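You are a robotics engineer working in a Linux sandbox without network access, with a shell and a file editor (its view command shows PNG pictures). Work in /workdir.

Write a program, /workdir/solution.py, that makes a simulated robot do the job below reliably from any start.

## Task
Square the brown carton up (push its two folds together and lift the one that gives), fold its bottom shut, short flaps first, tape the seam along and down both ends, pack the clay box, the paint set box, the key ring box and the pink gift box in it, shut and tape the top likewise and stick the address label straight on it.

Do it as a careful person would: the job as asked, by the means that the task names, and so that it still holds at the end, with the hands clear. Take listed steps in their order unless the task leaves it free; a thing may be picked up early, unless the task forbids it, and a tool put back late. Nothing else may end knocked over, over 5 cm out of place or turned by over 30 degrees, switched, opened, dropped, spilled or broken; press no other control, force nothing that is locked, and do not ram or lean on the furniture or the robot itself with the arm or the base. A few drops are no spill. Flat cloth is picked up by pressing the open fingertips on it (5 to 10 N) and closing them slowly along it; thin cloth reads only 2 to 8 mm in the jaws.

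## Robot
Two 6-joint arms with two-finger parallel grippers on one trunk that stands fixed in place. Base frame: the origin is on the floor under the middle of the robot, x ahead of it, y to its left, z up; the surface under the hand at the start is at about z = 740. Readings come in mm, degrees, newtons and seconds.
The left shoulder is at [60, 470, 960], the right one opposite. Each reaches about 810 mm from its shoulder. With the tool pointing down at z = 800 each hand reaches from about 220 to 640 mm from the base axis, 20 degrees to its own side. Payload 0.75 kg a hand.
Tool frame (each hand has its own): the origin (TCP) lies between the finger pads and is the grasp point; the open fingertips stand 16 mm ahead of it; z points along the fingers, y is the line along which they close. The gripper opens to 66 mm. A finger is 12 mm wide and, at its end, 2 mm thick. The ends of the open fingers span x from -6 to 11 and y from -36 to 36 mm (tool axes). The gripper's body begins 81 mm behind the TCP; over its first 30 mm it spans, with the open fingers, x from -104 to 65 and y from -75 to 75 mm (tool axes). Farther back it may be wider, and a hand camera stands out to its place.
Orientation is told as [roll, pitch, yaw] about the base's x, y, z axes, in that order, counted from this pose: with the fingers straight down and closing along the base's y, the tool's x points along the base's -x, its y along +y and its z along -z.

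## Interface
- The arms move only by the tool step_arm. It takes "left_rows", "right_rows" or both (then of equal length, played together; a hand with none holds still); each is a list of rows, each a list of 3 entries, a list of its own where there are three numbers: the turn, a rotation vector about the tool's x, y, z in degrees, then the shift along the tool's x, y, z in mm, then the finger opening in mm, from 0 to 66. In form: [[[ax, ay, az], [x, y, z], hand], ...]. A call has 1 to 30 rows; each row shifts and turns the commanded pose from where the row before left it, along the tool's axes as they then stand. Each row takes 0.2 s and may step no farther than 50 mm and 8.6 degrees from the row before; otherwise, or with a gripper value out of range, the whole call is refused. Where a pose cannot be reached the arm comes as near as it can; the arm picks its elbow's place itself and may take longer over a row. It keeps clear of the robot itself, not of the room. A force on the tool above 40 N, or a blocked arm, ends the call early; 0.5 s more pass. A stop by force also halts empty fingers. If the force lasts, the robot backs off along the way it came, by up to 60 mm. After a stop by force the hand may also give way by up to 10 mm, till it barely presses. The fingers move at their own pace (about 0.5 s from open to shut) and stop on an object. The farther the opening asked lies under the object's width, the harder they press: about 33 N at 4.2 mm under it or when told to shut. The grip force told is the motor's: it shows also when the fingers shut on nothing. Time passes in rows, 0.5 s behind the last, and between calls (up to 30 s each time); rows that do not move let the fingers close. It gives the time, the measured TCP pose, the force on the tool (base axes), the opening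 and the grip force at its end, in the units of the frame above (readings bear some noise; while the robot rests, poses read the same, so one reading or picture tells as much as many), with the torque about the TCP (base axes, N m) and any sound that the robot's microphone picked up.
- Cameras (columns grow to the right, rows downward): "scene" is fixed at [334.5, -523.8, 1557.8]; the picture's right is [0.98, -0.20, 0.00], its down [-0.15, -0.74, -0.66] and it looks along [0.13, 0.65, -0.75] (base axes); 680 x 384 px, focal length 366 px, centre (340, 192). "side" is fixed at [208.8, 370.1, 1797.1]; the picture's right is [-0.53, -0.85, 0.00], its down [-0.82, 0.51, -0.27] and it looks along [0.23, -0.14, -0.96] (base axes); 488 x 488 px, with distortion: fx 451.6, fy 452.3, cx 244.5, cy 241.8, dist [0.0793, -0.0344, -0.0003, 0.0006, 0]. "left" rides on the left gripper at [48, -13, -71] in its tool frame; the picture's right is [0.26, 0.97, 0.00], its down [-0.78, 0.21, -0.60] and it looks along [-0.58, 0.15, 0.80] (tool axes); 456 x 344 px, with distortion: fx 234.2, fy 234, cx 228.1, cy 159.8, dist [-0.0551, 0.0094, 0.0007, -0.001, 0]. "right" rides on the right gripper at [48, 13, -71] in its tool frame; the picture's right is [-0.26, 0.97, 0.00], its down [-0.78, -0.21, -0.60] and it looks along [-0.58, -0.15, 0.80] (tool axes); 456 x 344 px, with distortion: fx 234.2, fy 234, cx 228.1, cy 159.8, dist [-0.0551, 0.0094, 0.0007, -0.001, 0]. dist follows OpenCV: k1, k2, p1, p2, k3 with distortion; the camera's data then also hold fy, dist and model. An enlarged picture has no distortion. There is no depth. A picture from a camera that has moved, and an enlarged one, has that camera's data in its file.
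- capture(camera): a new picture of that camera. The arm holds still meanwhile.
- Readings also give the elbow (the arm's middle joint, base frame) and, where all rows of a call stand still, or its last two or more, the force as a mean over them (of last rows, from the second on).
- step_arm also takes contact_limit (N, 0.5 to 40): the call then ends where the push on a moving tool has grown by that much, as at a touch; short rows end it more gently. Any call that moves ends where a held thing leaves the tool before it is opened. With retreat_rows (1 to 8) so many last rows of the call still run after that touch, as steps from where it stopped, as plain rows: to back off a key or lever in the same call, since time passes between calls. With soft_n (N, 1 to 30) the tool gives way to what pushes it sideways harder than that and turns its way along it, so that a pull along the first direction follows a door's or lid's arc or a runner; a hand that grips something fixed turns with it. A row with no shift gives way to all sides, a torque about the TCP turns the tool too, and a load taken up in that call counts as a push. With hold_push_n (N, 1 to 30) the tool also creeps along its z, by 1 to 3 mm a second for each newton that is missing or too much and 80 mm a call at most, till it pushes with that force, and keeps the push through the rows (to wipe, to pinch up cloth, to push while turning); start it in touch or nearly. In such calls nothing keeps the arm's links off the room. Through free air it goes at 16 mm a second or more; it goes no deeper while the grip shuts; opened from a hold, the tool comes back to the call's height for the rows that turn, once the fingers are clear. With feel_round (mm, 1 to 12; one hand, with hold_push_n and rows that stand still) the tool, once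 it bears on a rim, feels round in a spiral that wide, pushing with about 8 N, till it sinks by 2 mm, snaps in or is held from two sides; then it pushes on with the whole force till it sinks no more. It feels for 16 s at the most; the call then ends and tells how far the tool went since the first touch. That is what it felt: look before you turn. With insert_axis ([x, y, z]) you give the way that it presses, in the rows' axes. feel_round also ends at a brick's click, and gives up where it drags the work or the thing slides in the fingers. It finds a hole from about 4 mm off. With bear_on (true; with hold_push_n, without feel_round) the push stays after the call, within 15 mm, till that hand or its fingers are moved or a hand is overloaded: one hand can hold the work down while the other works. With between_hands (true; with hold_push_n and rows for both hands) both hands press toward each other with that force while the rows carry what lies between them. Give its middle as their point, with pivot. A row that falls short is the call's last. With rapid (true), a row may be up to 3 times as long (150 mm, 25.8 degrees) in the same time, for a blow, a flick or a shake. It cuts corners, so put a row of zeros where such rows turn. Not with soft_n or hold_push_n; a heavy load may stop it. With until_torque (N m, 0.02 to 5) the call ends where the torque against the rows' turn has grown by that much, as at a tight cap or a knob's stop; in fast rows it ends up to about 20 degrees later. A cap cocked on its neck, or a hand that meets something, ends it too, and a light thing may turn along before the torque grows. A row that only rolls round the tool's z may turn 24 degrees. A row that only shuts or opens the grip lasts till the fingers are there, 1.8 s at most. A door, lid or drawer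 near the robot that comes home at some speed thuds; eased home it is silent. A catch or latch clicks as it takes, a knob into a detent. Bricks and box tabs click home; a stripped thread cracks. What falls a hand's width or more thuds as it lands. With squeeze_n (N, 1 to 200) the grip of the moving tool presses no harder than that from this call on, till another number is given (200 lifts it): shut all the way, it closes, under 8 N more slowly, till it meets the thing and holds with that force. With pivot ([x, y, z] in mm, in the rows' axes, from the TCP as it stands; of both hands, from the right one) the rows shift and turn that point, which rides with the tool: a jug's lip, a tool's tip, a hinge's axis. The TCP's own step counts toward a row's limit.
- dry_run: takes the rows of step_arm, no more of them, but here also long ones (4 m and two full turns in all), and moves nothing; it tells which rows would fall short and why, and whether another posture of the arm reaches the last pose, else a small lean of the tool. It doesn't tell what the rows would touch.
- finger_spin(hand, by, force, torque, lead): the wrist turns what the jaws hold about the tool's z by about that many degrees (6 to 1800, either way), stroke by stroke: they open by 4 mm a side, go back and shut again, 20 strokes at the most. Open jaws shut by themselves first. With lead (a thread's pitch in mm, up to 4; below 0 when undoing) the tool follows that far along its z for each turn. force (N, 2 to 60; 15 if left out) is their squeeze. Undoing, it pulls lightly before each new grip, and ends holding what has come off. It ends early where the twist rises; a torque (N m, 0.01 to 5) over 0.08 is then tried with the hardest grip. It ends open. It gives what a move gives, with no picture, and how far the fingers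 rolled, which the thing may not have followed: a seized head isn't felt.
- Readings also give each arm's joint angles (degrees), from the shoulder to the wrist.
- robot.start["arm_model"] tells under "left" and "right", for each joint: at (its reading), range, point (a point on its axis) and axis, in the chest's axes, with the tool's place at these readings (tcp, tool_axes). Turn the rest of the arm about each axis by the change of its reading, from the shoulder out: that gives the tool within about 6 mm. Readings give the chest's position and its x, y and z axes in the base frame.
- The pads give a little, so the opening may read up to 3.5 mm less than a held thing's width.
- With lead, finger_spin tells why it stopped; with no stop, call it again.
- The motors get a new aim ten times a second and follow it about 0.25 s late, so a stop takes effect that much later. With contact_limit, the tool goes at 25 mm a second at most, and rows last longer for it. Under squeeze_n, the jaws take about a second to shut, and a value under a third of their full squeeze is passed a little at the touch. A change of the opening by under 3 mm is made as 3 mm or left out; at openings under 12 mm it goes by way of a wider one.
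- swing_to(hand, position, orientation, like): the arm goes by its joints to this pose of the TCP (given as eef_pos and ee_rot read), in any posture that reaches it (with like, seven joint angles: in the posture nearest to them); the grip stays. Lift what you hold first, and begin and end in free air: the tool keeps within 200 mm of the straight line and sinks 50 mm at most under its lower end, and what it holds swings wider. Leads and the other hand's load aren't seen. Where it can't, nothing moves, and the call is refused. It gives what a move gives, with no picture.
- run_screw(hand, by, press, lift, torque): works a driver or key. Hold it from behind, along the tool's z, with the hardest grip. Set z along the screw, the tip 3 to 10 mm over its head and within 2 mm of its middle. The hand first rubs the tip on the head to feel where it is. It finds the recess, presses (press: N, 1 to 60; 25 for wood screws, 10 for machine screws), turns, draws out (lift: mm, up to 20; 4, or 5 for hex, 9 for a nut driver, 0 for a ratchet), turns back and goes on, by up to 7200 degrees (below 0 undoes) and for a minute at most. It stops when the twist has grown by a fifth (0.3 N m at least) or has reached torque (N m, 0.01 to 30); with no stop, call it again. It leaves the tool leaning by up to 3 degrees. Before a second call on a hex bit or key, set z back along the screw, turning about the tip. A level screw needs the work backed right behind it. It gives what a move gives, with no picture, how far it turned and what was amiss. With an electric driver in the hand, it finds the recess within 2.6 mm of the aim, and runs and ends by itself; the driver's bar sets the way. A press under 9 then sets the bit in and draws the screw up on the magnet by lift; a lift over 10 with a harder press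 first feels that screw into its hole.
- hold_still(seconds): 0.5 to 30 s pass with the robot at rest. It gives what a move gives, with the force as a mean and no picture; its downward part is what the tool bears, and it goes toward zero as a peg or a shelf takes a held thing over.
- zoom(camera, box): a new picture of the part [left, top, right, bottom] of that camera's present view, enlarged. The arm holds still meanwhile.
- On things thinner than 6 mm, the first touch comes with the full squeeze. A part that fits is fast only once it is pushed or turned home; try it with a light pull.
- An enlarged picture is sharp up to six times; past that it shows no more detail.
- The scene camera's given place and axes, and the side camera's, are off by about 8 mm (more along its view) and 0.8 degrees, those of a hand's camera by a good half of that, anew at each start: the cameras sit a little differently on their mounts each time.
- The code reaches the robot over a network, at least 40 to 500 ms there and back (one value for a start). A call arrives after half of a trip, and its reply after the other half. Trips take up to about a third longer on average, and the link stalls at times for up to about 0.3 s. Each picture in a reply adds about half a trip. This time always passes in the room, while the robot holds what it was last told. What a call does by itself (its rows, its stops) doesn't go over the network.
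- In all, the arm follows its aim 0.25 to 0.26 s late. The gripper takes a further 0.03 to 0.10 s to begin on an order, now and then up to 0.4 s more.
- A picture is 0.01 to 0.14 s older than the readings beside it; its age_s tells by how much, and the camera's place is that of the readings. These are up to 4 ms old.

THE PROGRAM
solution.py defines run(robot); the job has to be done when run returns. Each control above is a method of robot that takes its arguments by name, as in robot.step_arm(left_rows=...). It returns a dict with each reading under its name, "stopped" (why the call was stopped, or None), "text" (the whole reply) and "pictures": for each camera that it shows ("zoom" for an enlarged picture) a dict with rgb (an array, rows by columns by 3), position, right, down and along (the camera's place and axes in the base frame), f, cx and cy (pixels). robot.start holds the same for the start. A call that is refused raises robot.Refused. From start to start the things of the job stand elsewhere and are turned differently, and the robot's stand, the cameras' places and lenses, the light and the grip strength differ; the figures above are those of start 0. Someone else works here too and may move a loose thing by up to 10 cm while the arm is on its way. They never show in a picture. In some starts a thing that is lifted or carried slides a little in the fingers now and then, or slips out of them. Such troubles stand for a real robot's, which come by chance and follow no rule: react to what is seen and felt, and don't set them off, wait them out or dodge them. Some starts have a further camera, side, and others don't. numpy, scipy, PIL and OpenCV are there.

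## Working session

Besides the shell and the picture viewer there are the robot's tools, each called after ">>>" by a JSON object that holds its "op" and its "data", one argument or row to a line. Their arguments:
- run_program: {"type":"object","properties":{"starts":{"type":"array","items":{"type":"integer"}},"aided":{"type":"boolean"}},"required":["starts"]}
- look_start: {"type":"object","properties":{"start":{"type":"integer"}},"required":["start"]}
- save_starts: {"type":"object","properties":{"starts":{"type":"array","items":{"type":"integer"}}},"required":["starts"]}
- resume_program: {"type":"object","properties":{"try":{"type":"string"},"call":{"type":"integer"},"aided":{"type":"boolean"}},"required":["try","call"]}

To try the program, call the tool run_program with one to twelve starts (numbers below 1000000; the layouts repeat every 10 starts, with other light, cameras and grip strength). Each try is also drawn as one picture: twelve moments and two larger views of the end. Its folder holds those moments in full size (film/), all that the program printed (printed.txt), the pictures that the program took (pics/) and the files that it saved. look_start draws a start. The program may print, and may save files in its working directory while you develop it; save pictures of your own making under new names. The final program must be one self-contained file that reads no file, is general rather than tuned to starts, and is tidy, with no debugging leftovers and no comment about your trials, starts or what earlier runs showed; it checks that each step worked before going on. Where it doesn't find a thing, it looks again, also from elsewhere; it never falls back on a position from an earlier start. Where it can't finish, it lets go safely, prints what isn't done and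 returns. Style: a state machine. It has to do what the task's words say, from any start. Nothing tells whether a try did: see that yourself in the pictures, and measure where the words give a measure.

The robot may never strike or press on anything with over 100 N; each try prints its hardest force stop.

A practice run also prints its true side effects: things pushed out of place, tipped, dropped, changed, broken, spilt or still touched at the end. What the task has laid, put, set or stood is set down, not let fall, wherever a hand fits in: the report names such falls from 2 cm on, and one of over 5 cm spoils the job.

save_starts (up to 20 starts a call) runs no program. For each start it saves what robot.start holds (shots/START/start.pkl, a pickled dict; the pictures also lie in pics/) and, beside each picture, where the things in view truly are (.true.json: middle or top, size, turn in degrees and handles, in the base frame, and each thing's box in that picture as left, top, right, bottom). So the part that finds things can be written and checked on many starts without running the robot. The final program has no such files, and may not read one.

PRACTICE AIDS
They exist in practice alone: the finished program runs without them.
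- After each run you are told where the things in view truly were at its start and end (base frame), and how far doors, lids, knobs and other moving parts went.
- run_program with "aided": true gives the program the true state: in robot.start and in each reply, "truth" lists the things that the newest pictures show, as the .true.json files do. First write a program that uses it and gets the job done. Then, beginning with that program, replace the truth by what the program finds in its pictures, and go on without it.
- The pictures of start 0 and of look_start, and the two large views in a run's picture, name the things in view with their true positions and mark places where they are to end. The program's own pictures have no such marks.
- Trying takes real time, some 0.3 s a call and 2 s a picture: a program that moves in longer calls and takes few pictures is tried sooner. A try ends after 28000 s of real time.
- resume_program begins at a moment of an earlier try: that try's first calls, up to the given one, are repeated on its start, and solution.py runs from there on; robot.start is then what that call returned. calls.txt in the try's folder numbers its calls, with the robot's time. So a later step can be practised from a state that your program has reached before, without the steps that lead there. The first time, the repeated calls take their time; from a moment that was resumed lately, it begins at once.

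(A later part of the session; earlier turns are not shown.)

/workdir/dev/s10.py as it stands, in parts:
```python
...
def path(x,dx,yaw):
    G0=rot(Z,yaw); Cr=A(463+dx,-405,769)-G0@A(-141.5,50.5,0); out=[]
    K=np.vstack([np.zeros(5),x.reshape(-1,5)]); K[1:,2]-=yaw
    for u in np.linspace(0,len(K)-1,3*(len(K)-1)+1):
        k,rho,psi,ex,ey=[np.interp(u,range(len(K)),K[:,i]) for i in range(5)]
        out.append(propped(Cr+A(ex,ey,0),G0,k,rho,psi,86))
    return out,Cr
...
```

```bash
cd /workdir; python3 /tmp/verify.py 145 20640,21751,22862,23973,24084,25195 && cp pics/m.png pics/m1.png; python3 /tmp/verify.py 145 26206,27317,28428,29539,30641,31755 && cp pics/m.png pics/m2.png; cat /tmp/verify.py; grep -n "left the tool" runs/145_start25195/calls.txt | head; cat runs/145_start25195/printed.txt
```

```text
import sys,glob,cv2,numpy as np,json,os
run=sys.argv[1]; starts=sys.argv[2].split(',')
def crop(f,pt,size,out=250,down=None):
    j=json.load(open(f[:-3]+'json')); im=cv2.imread(f)
    R=np.array([j['right'],j['down'],j['along']]); p=np.array(j['position'])
    K=np.array([[j['f'],0,j['cx']],[0,j.get('fy',j['f']),j['cy']],[0,0,1]])
    z=np.array(pt)-p; d=np.linalg.norm(z); z/=d
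    dn=np.array([0,0,-1.]) if down is None else np.array(down,float)
    x=np.cross(dn,z); x/=np.linalg.norm(x); y=np.cross(z,x)
    K2=np.array([[out*d/size,0,out/2],[0,out*d/size,out/2],[0,0,1]])
    m=cv2.initUndistortRectifyMap(K,np.array(j.get('dist',[0]*5),float),np.array([x,y,z])@R.T,K2,(out,out),cv2.CV_32FC1)
    im=cv2.remap(im,*m,cv2.INTER_CUBIC); g=150/max(40,np.percentile(im,75)); im=(im*min(2,max(1,g))).clip(0,255).astype(np.uint8)
    cv2.putText(im,os.path.basename(f)[:-4],(3,out-5),0,.4,(0,255,255),1); return im
rows=[]
for st in starts:
    d=f'/workdir/runs/{run}_start{st}'
    F=sorted(glob.glob(d+'/pics/*.png'),key=lambda f:int(os.path.basename(f).split('_')[0]))
    k=[os.path.basename(f).split('_')[1][0] for f in F]; s=''.join(k)
    J=[json.load(open(f[:-3]+'json')) for f in F]
    def aim(i,z):
        p=np.array(J[i]['position']); a=np.array(J[i]['along']); a=a*np.cos(.227)-np.array(J[i]['down'])*np.sin(.227); return p+a*(z-p[2])/a[2], (z-p[2])/a[2]
    # end views: a left then a right picture after zooms, both about 270 mm from the carton's top
    ends={0:None,1:None}
    for i in range(20,len(F)-1):
        if s[i-1:i+2]=='zlr':
            for e,z in ((0,910),(1,835)):
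                if all(abs(J[n]['position'][2]-z-191)<30 for n in (i,i+1)): ends[e]=i
    ims=[]
    for e,z in ((0,910),(1,835)):
        i=ends[e]
        for n in (i,i+1):
            pt=aim(n,z)[0]; p=np.array(J[n]['position']); h=(pt-p)*(1,1,0); h/=np.linalg.norm(h)
            ims.append(crop(F[n],pt+h*25,300))
    # last packing view: the last lone left picture before the top is taped
    lone=[i for i in range(ends[0],ends[1]) if s[i-2:i+2] in('lzll','zzll') and abs(J[i]['position'][2]-1215)<30]
    i=lone[-1]; ims.append(crop(F[i],aim(i,871)[0]-(0,0,60),330))
    i=len(s)-1-s[::-1].index('l'); ims.append(crop(F[i],(415,-33+35*(int(st)%10==5),845),290,down=(.63,.78,0)))
    cv2.putText(ims[0],st,(5,22),0,.7,(0,255,255),2); rows.append(np.hstack(ims))
cv2.imwrite('/workdir/pics/m.png',np.vstack(rows))
take_box: stopped in row 6 (left hand): the held thing left the tool; the commanded pose is now the measured one
All done.
```

View /workdir/pics/m1.png

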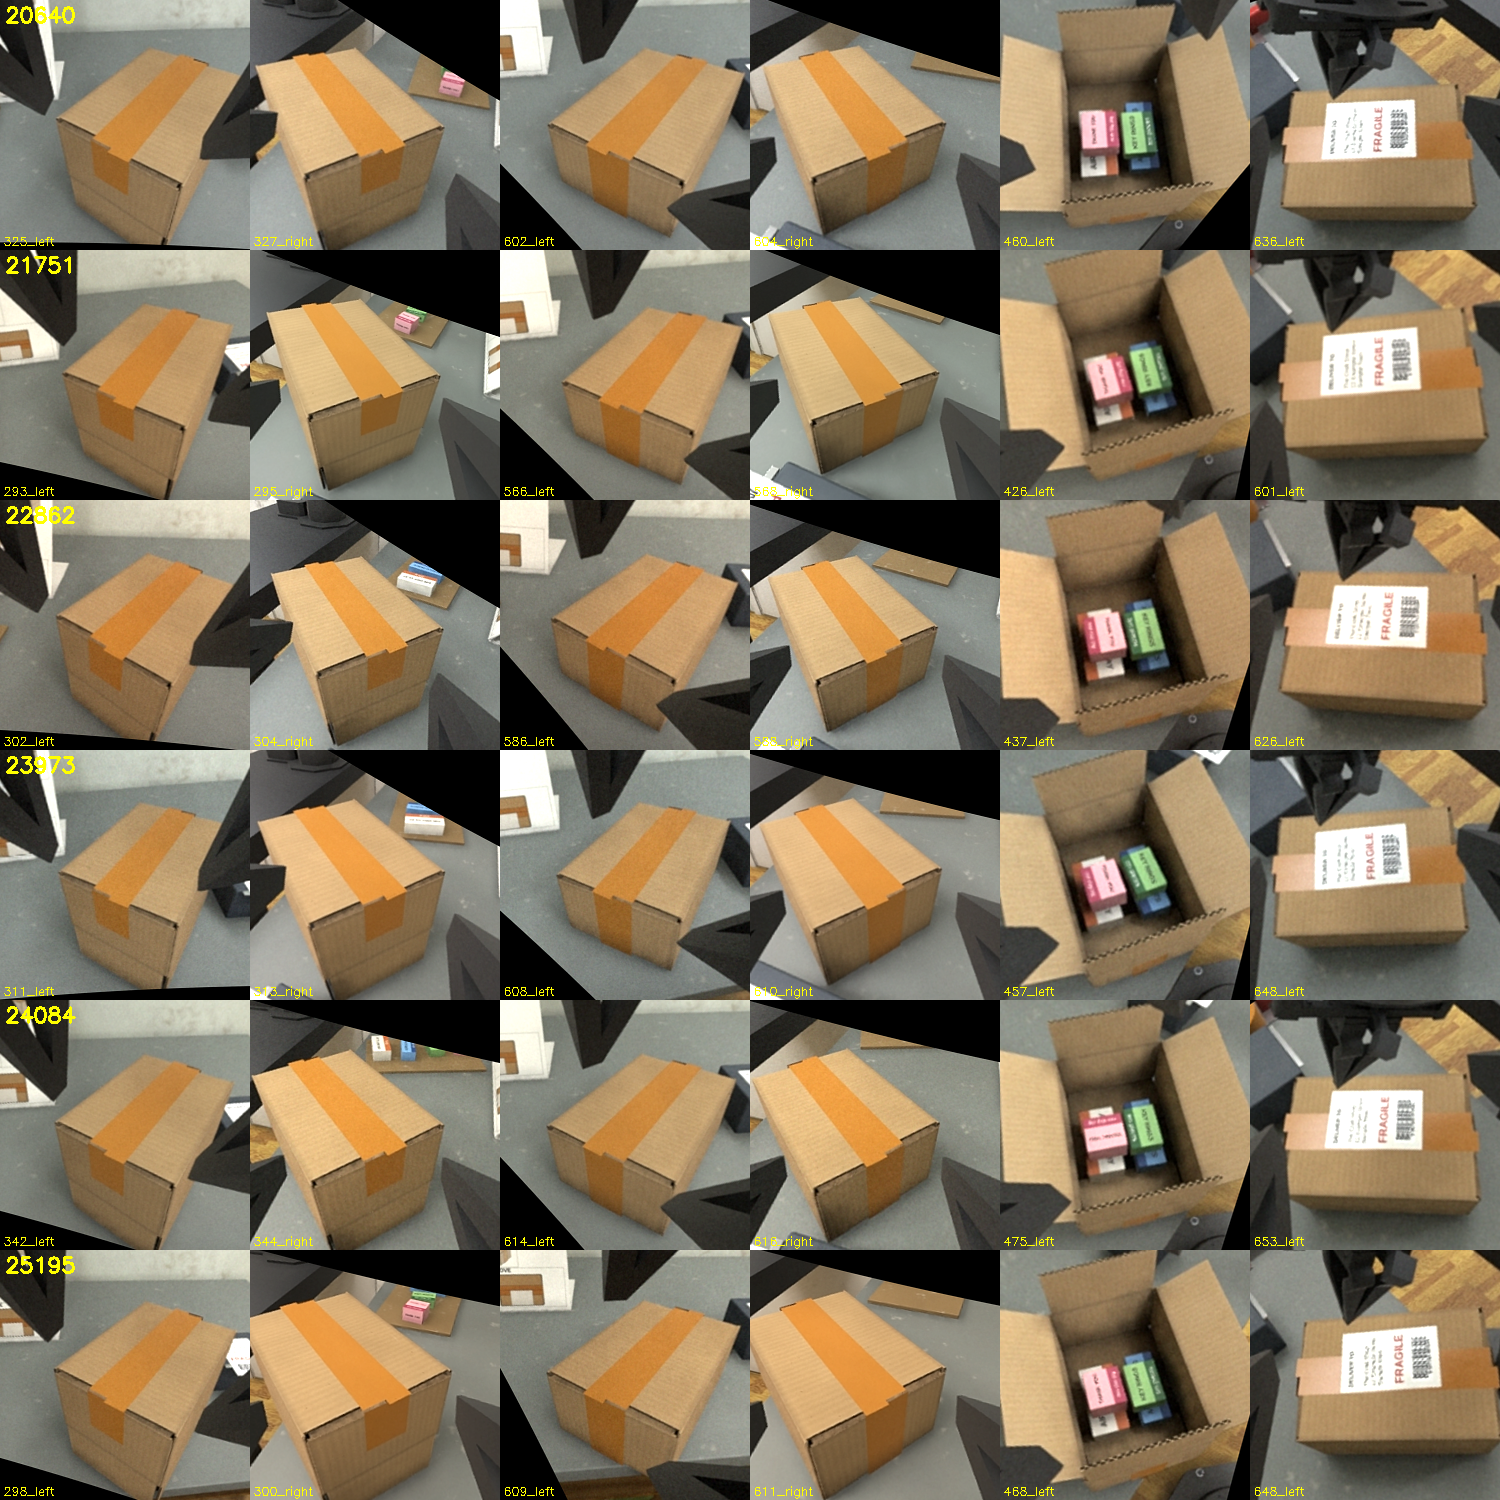

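View /workdir/pics/m2.png

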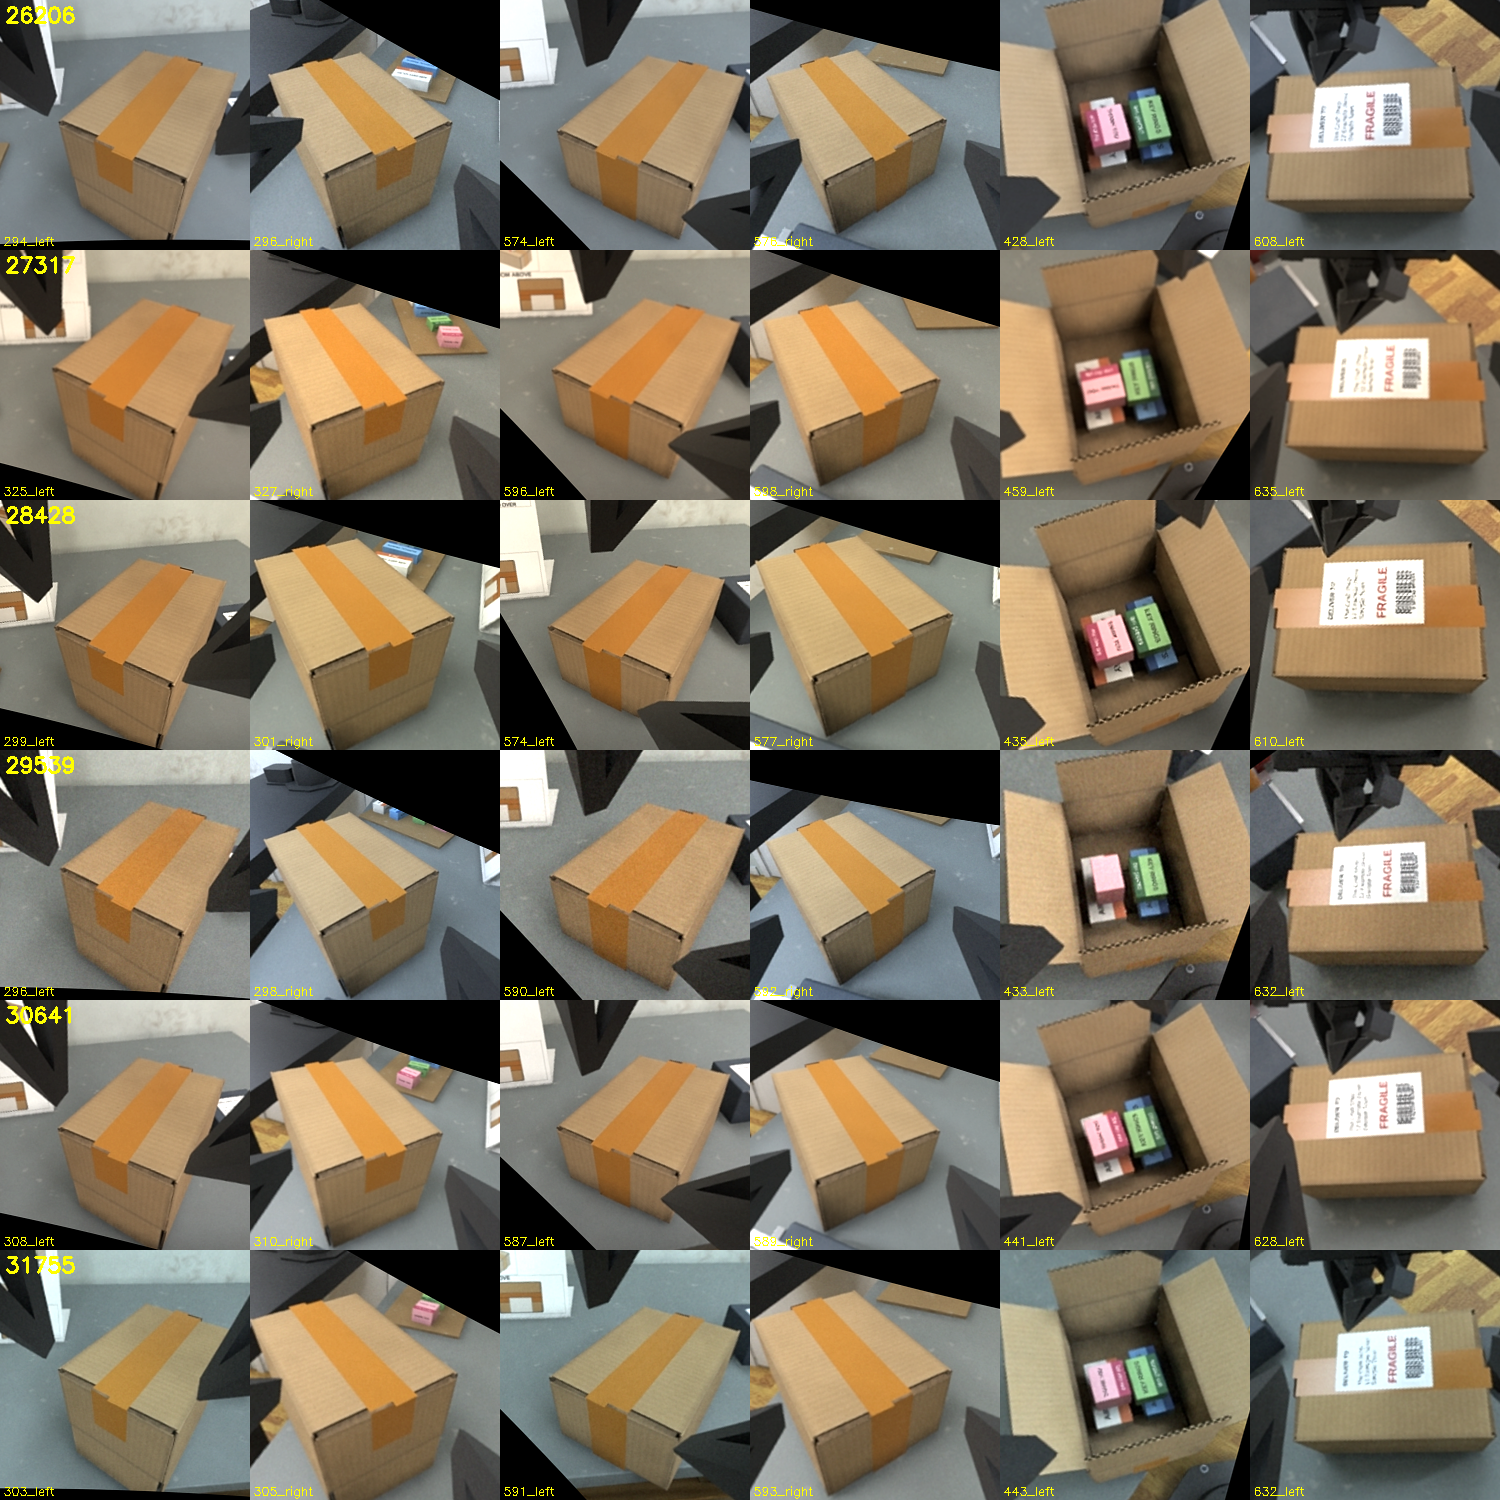

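```bash
cd /workdir; cmp solution.py dev/clean_145.py && echo same; for s in 29539 25195; do echo == $s; cat runs/145_start$s/printed.txt; head -c 600 runs/145_start$s/calls.txt; echo; done; sed -n 1872,1935p solution.py; ls runs/145_start29539/pics | grep png | awk -F_ '$1>=375 && $1<=440' | tr '\n' ' '; echo; ls runs/145_start25195/pics | grep png | awk -F_ '$1>=375 && $1<=470' | tr '\n' ' '
```

```text
same
== 29539
All done.
1 0.9 s swing_to
2 2.4 s step_arm
3 3.3 s swing_to
4 6.9 s step_arm
5 7.2 s capture
6 7.5 s capture
7 8.2 s zoom
8 8.5 s zoom
9 14.4 s step_arm
10 14.6 s capture
11 17.9 s step_arm
12 18.2 s capture
13 22.0 s step_arm
14 22.2 s capture
15 26.6 s step_arm
16 26.8 s capture
17 31.8 s step_arm
18 32.1 s capture
19 34.1 s step_arm
20 34.3 s capture
21 36.2 s step_arm
22 36.5 s capture
23 42.7 s step_arm
24 43.0 s capture
25 45.0 s step_arm
26 45.4 s capture
27 50.7 s step_arm
28 56.5 s step_arm
29 56.7 s capture
30 59.8 s step_arm
31 60.0 s capture
32 63.9 s step_arm
33 64.1 s capture
34 68.5 s st
== 25195
take_box: stopped in row 6 (left hand): the held thing left the tool; the commanded pose is now the measured one
All done.
1 0.9 s swing_to
2 2.2 s step_arm
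3 3.2 s swing_to
4 6.8 s step_arm
5 7.0 s capture
6 7.3 s capture
7 8.1 s zoom
8 8.4 s zoom
9 14.6 s step_arm
10 14.8 s capture
11 18.1 s step_arm
12 18.4 s capture
13 22.2 s step_arm
14 22.5 s capture
15 26.9 s step_arm
16 27.1 s capture
17 32.4 s step_arm
18 32.6 s capture
19 34.7 s step_arm
20 34.9 s capture
21 36.8 s step_arm
22 37.0 s capture
23 43.5 s step_arm
24 43.7 s capture
25 45.6 s step_arm
26 45.9 s capture
27 51.3 s step_arm
28 57.0 s step_arm
29 57.3 s capture
30 60.4 s step_arm
31 60.6 s capture
32 64.5 s step_arm
33 64.7 s capture
34 71.6 s st
        if not self.unpacked:
            self.done.add(PACKED)
            return self.true_up
        name = self.unpacked[0]
        self.park(RIGHT)
        self.find(name, LEFT, self.place[name], 130)
        pick = self.box_grip(name)
        self.go(LEFT, pick.shifted(Z * 70).having(jaw=66))
        self.move(LEFT, pick.shifted(Z * 37), step=10)
        kind, found = KINDS[name], self.place[name]
        now = fit([self.picture(LEFT)], kind.at, found, (4, 4, 2, 1), kind.colour, (9, 5, 3, 3), step=3)
        if now.share < .4 or norm((now.x - found)[:2]) > 7:
            self.shift(LEFT, Z * 70)
            return self.take_box
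        self.move(LEFT, pick.shifted((now.x - found)[:3] * (1, 1, 0)), step=6)
        if self.reply['left_force'][2] > 9:  # the fingertips have met the board
            self.shift(LEFT, Z * 3)
        else:
            self.settle(LEFT)
        self.grip(LEFT, 0)
        across, self.heights[name] = sorted(SIZES[name][1:], key=lambda size: abs(self.left.opening + 1 - size))
        check(abs(self.left.opening + 1 - across) < 5, f'the {name} is not between the fingers')
        self.left.held = np.array([(x, 0, 18, 34) for x in (-30, 0, 30)], float)
        del self.obstacles[name]
        self.shift(LEFT, Z * 60, step=10)
        return self.put_box

    def put_box(self):
        """The long boxes go on the carton's floor, the small ones on those; all keep clear of the short flaps."""
        name, carton = self.unpacked[0], self.carton
        (_, width, height), (aside, under, tilt) = SIZES[name], SLOTS[name]
        midway, floor = 2 - aside * cos(carton.skew), 7 + self.heights.get(under, 0)
        put = Pose(carton.point(midway, aside - .3 * tilt, TABLE + floor + height + 3 + .4 * abs(tilt)),
                   rot(carton.t, -tilt) @ axes_zx(leaning(carton.t, 12), carton.t), 0)
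        self.go(LEFT, put.shifted(Z * (985 - put.p[2])))
        self.move(LEFT, put.shifted(Z * 32))
        try:
            self.move(LEFT, put, step=5)
        except Stopped:
            check(self.left.pose.p[2] < put.p[2] + 26, f'the {name} does not go down')
        self.left.held = EMPTY
        self.grip(LEFT, width + 8)
        self.shift(LEFT, Z * 30 - carton.w * tilt / 2, Z * (930 - put.p[2]), step=12)
        return self.inspect_box

    def inspect_box(self):
        """A box is packed once its colour shows inside the carton; until then it is fetched from where it lies."""
        name, carton = self.unpacked[0], self.see_carton(sides=(LEFT,))
        inside = carton.point(*np.mgrid[-98:99:4, -62:63:4].reshape(2, -1, 1), TABLE + 60)
        for bearing, slope in ((125, 62), (150, 80)):
            for view in self.look(LEFT, carton.point(0, 0, carton.top + 26), bearing, slope, 390):
                areas = {box: 16 * (view.sample(KINDS[box].colour, view.project(inside)) > .5).sum() for box in BOXES}
                if areas[name] - self.colours_inside[name] > .4 * np.prod(SIZES[name][:2]):
                    self.colours_inside = areas
                    self.unpacked.remove(name)
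                    self.obstacles.pop(name, None)
                    return self.take_box
        return self.take_box

    # ---- the label

    def fetch_label(self):
        """Pinch the end of the label that stands out of the feeder, and peel it off."""
        carton = self.see_carton()
382_left.png 383_zoom.png 384_zoom.png 386_left.png 389_left.png 392_left.png 406_left.png 407_zoom.png 408_zoom.png 410_left.png 413_left.png 416_left.png 429_left.png 430_zoom.png 431_zoom.png 433_left.png 435_left.png 437_right.png 438_zoom.png 439_zoom.png 
376_left.png 388_left.png 389_zoom.png 390_zoom.png 392_left.png 394_left.png 397_left.png 400_left.png 410_left.png 411_zoom.png 412_zoom.png 415_left.png 418_left.png 420_left.png 423_left.png 427_left.png 429_left.png 432_left.png 443_left.png 444_zoom.png 445_zoom.png 447_left.png 450_left.png 453_left.png 464_left.png 465_zoom.png 466_zoom.png 468_left.png 470_left.png 
```

```bash
cd /workdir; python3 - <<'E'
import cv2,numpy as np
def sheet(rows):
    out=[]
    for st,names in rows:
        ims=[]
        for n in names:
            im=cv2.resize(cv2.imread(f'runs/145_start{st}/pics/{n}.png'),(380,287))
            cv2.putText(im,f'{st} {n}',(4,18),0,.55,(0,255,255),2); ims.append(im)
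        out.append(np.hstack(ims))
    cv2.imwrite('pics/m3.png',np.vstack(out))
sheet([(29539,['410_left','413_left','416_left','429_left']),(25195,['415_left','418_left','420_left','423_left']),(25195,['427_left','429_left','432_left','443_left']),(25195,['392_left','394_left','397_left','400_left'])])
E
ls runs/145_start29539; sed -n '405,432p' runs/145_start29539/calls.txt | tr '\n' ';'
```

```text
calls.txt
film
film.png
pics
printed.txt
solution.py
405 823.9 s zoom;406 831.3 s step_arm;407 834.3 s step_arm;408 836.0 s step_arm;409 837.7 s step_arm;410 844.7 s step_arm;411 847.7 s step_arm;412 850.2 s step_arm;413 851.6 s step_arm;414 853.7 s step_arm;415 854.0 s capture;416 854.3 s zoom;417 854.6 s zoom;418 858.4 s step_arm;419 863.2 s step_arm;420 865.3 s step_arm;421 868.4 s step_arm;422 868.6 s capture;423 874.9 s step_arm;424 877.5 s step_arm;425 878.4 s step_arm;426 879.5 s step_arm;427 880.4 s step_arm;428 881.9 s step_arm;429 888.7 s step_arm;430 891.0 s step_arm;431 892.9 s step_arm;432 898.3 s step_arm;
```

View /workdir/pics/m3.png

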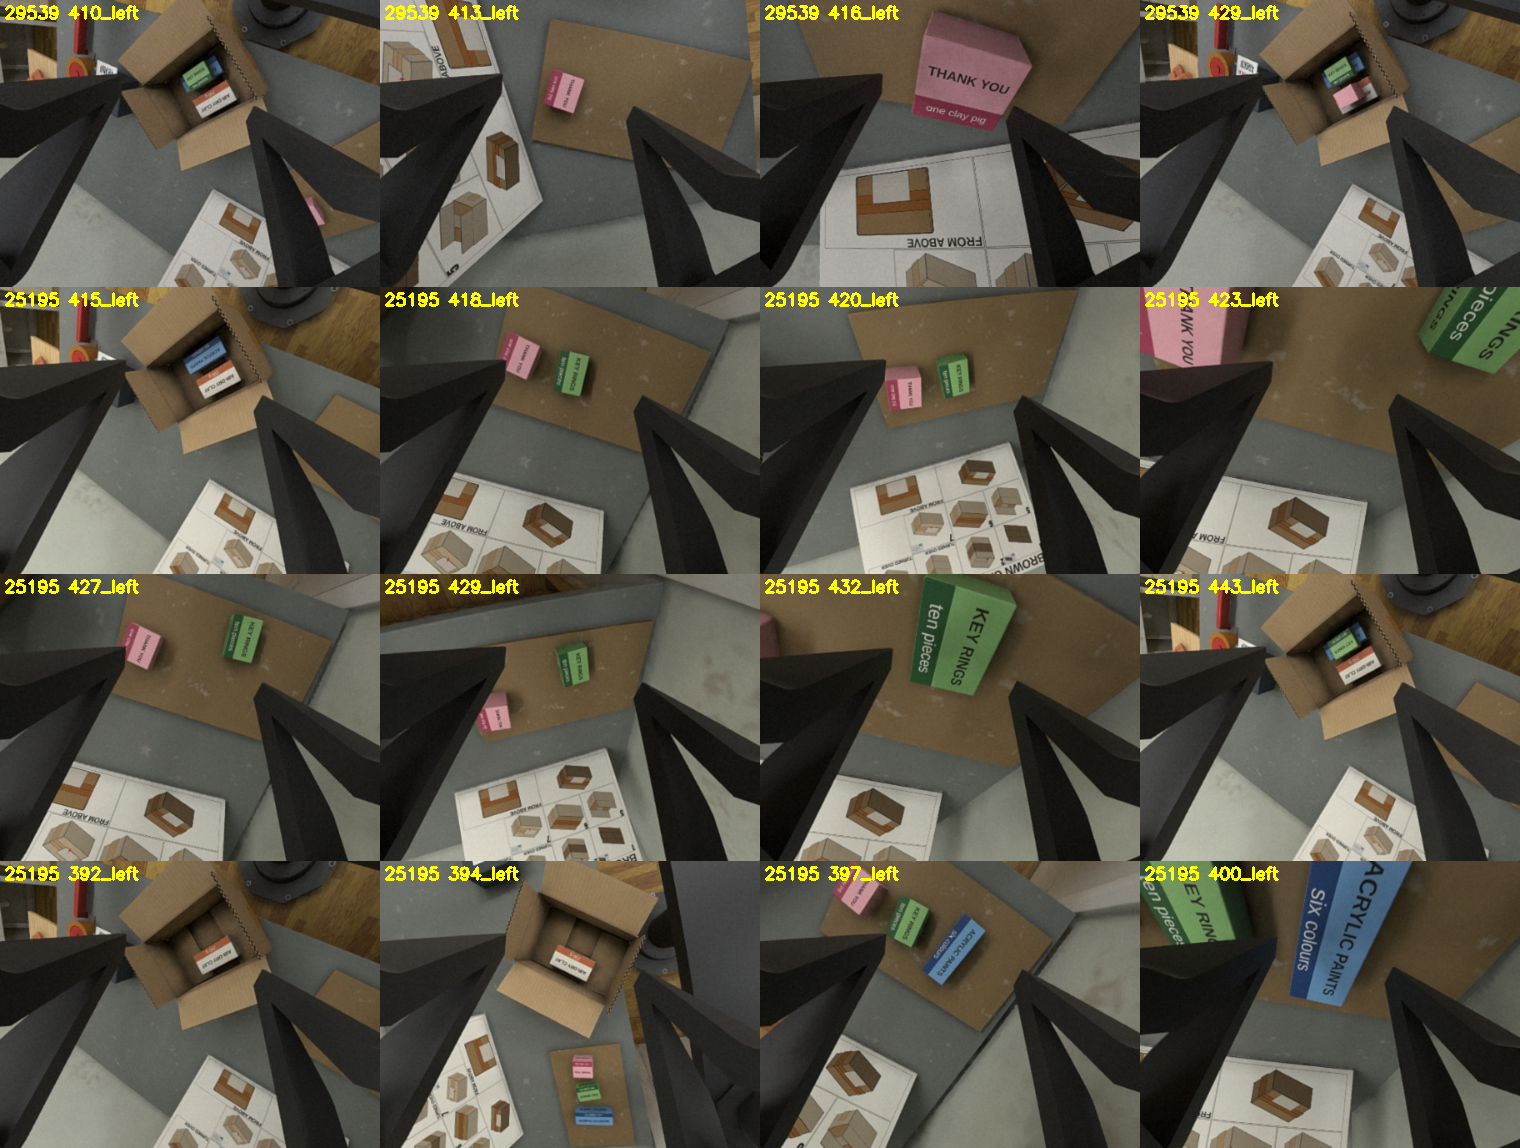

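```bash
cd /workdir; grep -n "^SIZES" -A2 solution.py; ls runs/145_start25195/pics | grep png | awk -F_ '$1>=345 && $1<=392' | sort -n | tr '\n' ' '; echo; python3 - <<'E'
import cv2,numpy as np,glob,os
F=sorted(glob.glob('runs/145_start25195/pics/*_left.png'),key=lambda f:int(os.path.basename(f).split('_')[0]))
F=[f for f in F if int(os.path.basename(f).split('_')[0])<=388][-8:]
ims=[]
for f in F:
    im=cv2.resize(cv2.imread(f),(380,287)); cv2.putText(im,os.path.basename(f),(4,18),0,.55,(0,255,255),2); ims.append(im)
cv2.imwrite('pics/m4.png',np.vstack([np.hstack(ims[:4]),np.hstack(ims[4:])]))
E
grep -nE "open\(|pickle|imwrite|truth|np\.(load|save)|#.*(start [0-9]|run [0-9]|tri(al|ed))" solution.py; grep -n "^import\|^from" solution.py
```

```text
837:SIZES = {CLAY: (100, 50, 32), PAINT: (105, 40, 28), KEYS: (62, 44, 24), GIFT: (50, 50, 36), LABEL: (114, 76, .5)}
838-KINDS = {name: Kind(box(SIZES[name]), colour, TABLE + 9, range(0, 180, 12))
839-         for name, colour in ((PAINT, blue), (KEYS, green), (GIFT, pink))}
346_right.png 347_zoom.png 348_zoom.png 351_left.png 354_left.png 366_left.png 367_zoom.png 368_zoom.png 370_left.png 373_left.png 376_left.png 388_left.png 389_zoom.png 390_zoom.png 392_left.png 
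1352:    def room_to_open(self, flat, goal, aside):
1366:            return self.room_to_open(place, opened[aside], aside)
7:import math
8:from collections import Counter
9:from contextlib import suppress
10:from typing import NamedTuple
12:import cv2
13:import numpy as np
14:from scipy.spatial.transform import Rotation
```

View /workdir/pics/m4.png

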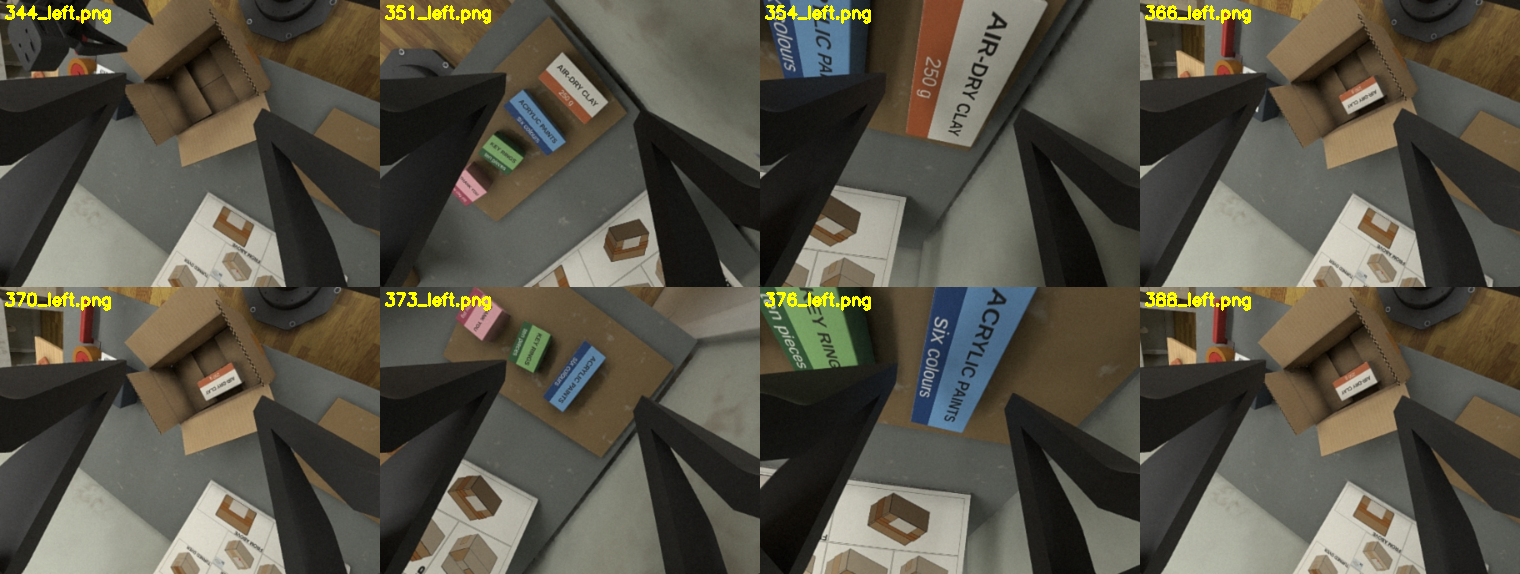

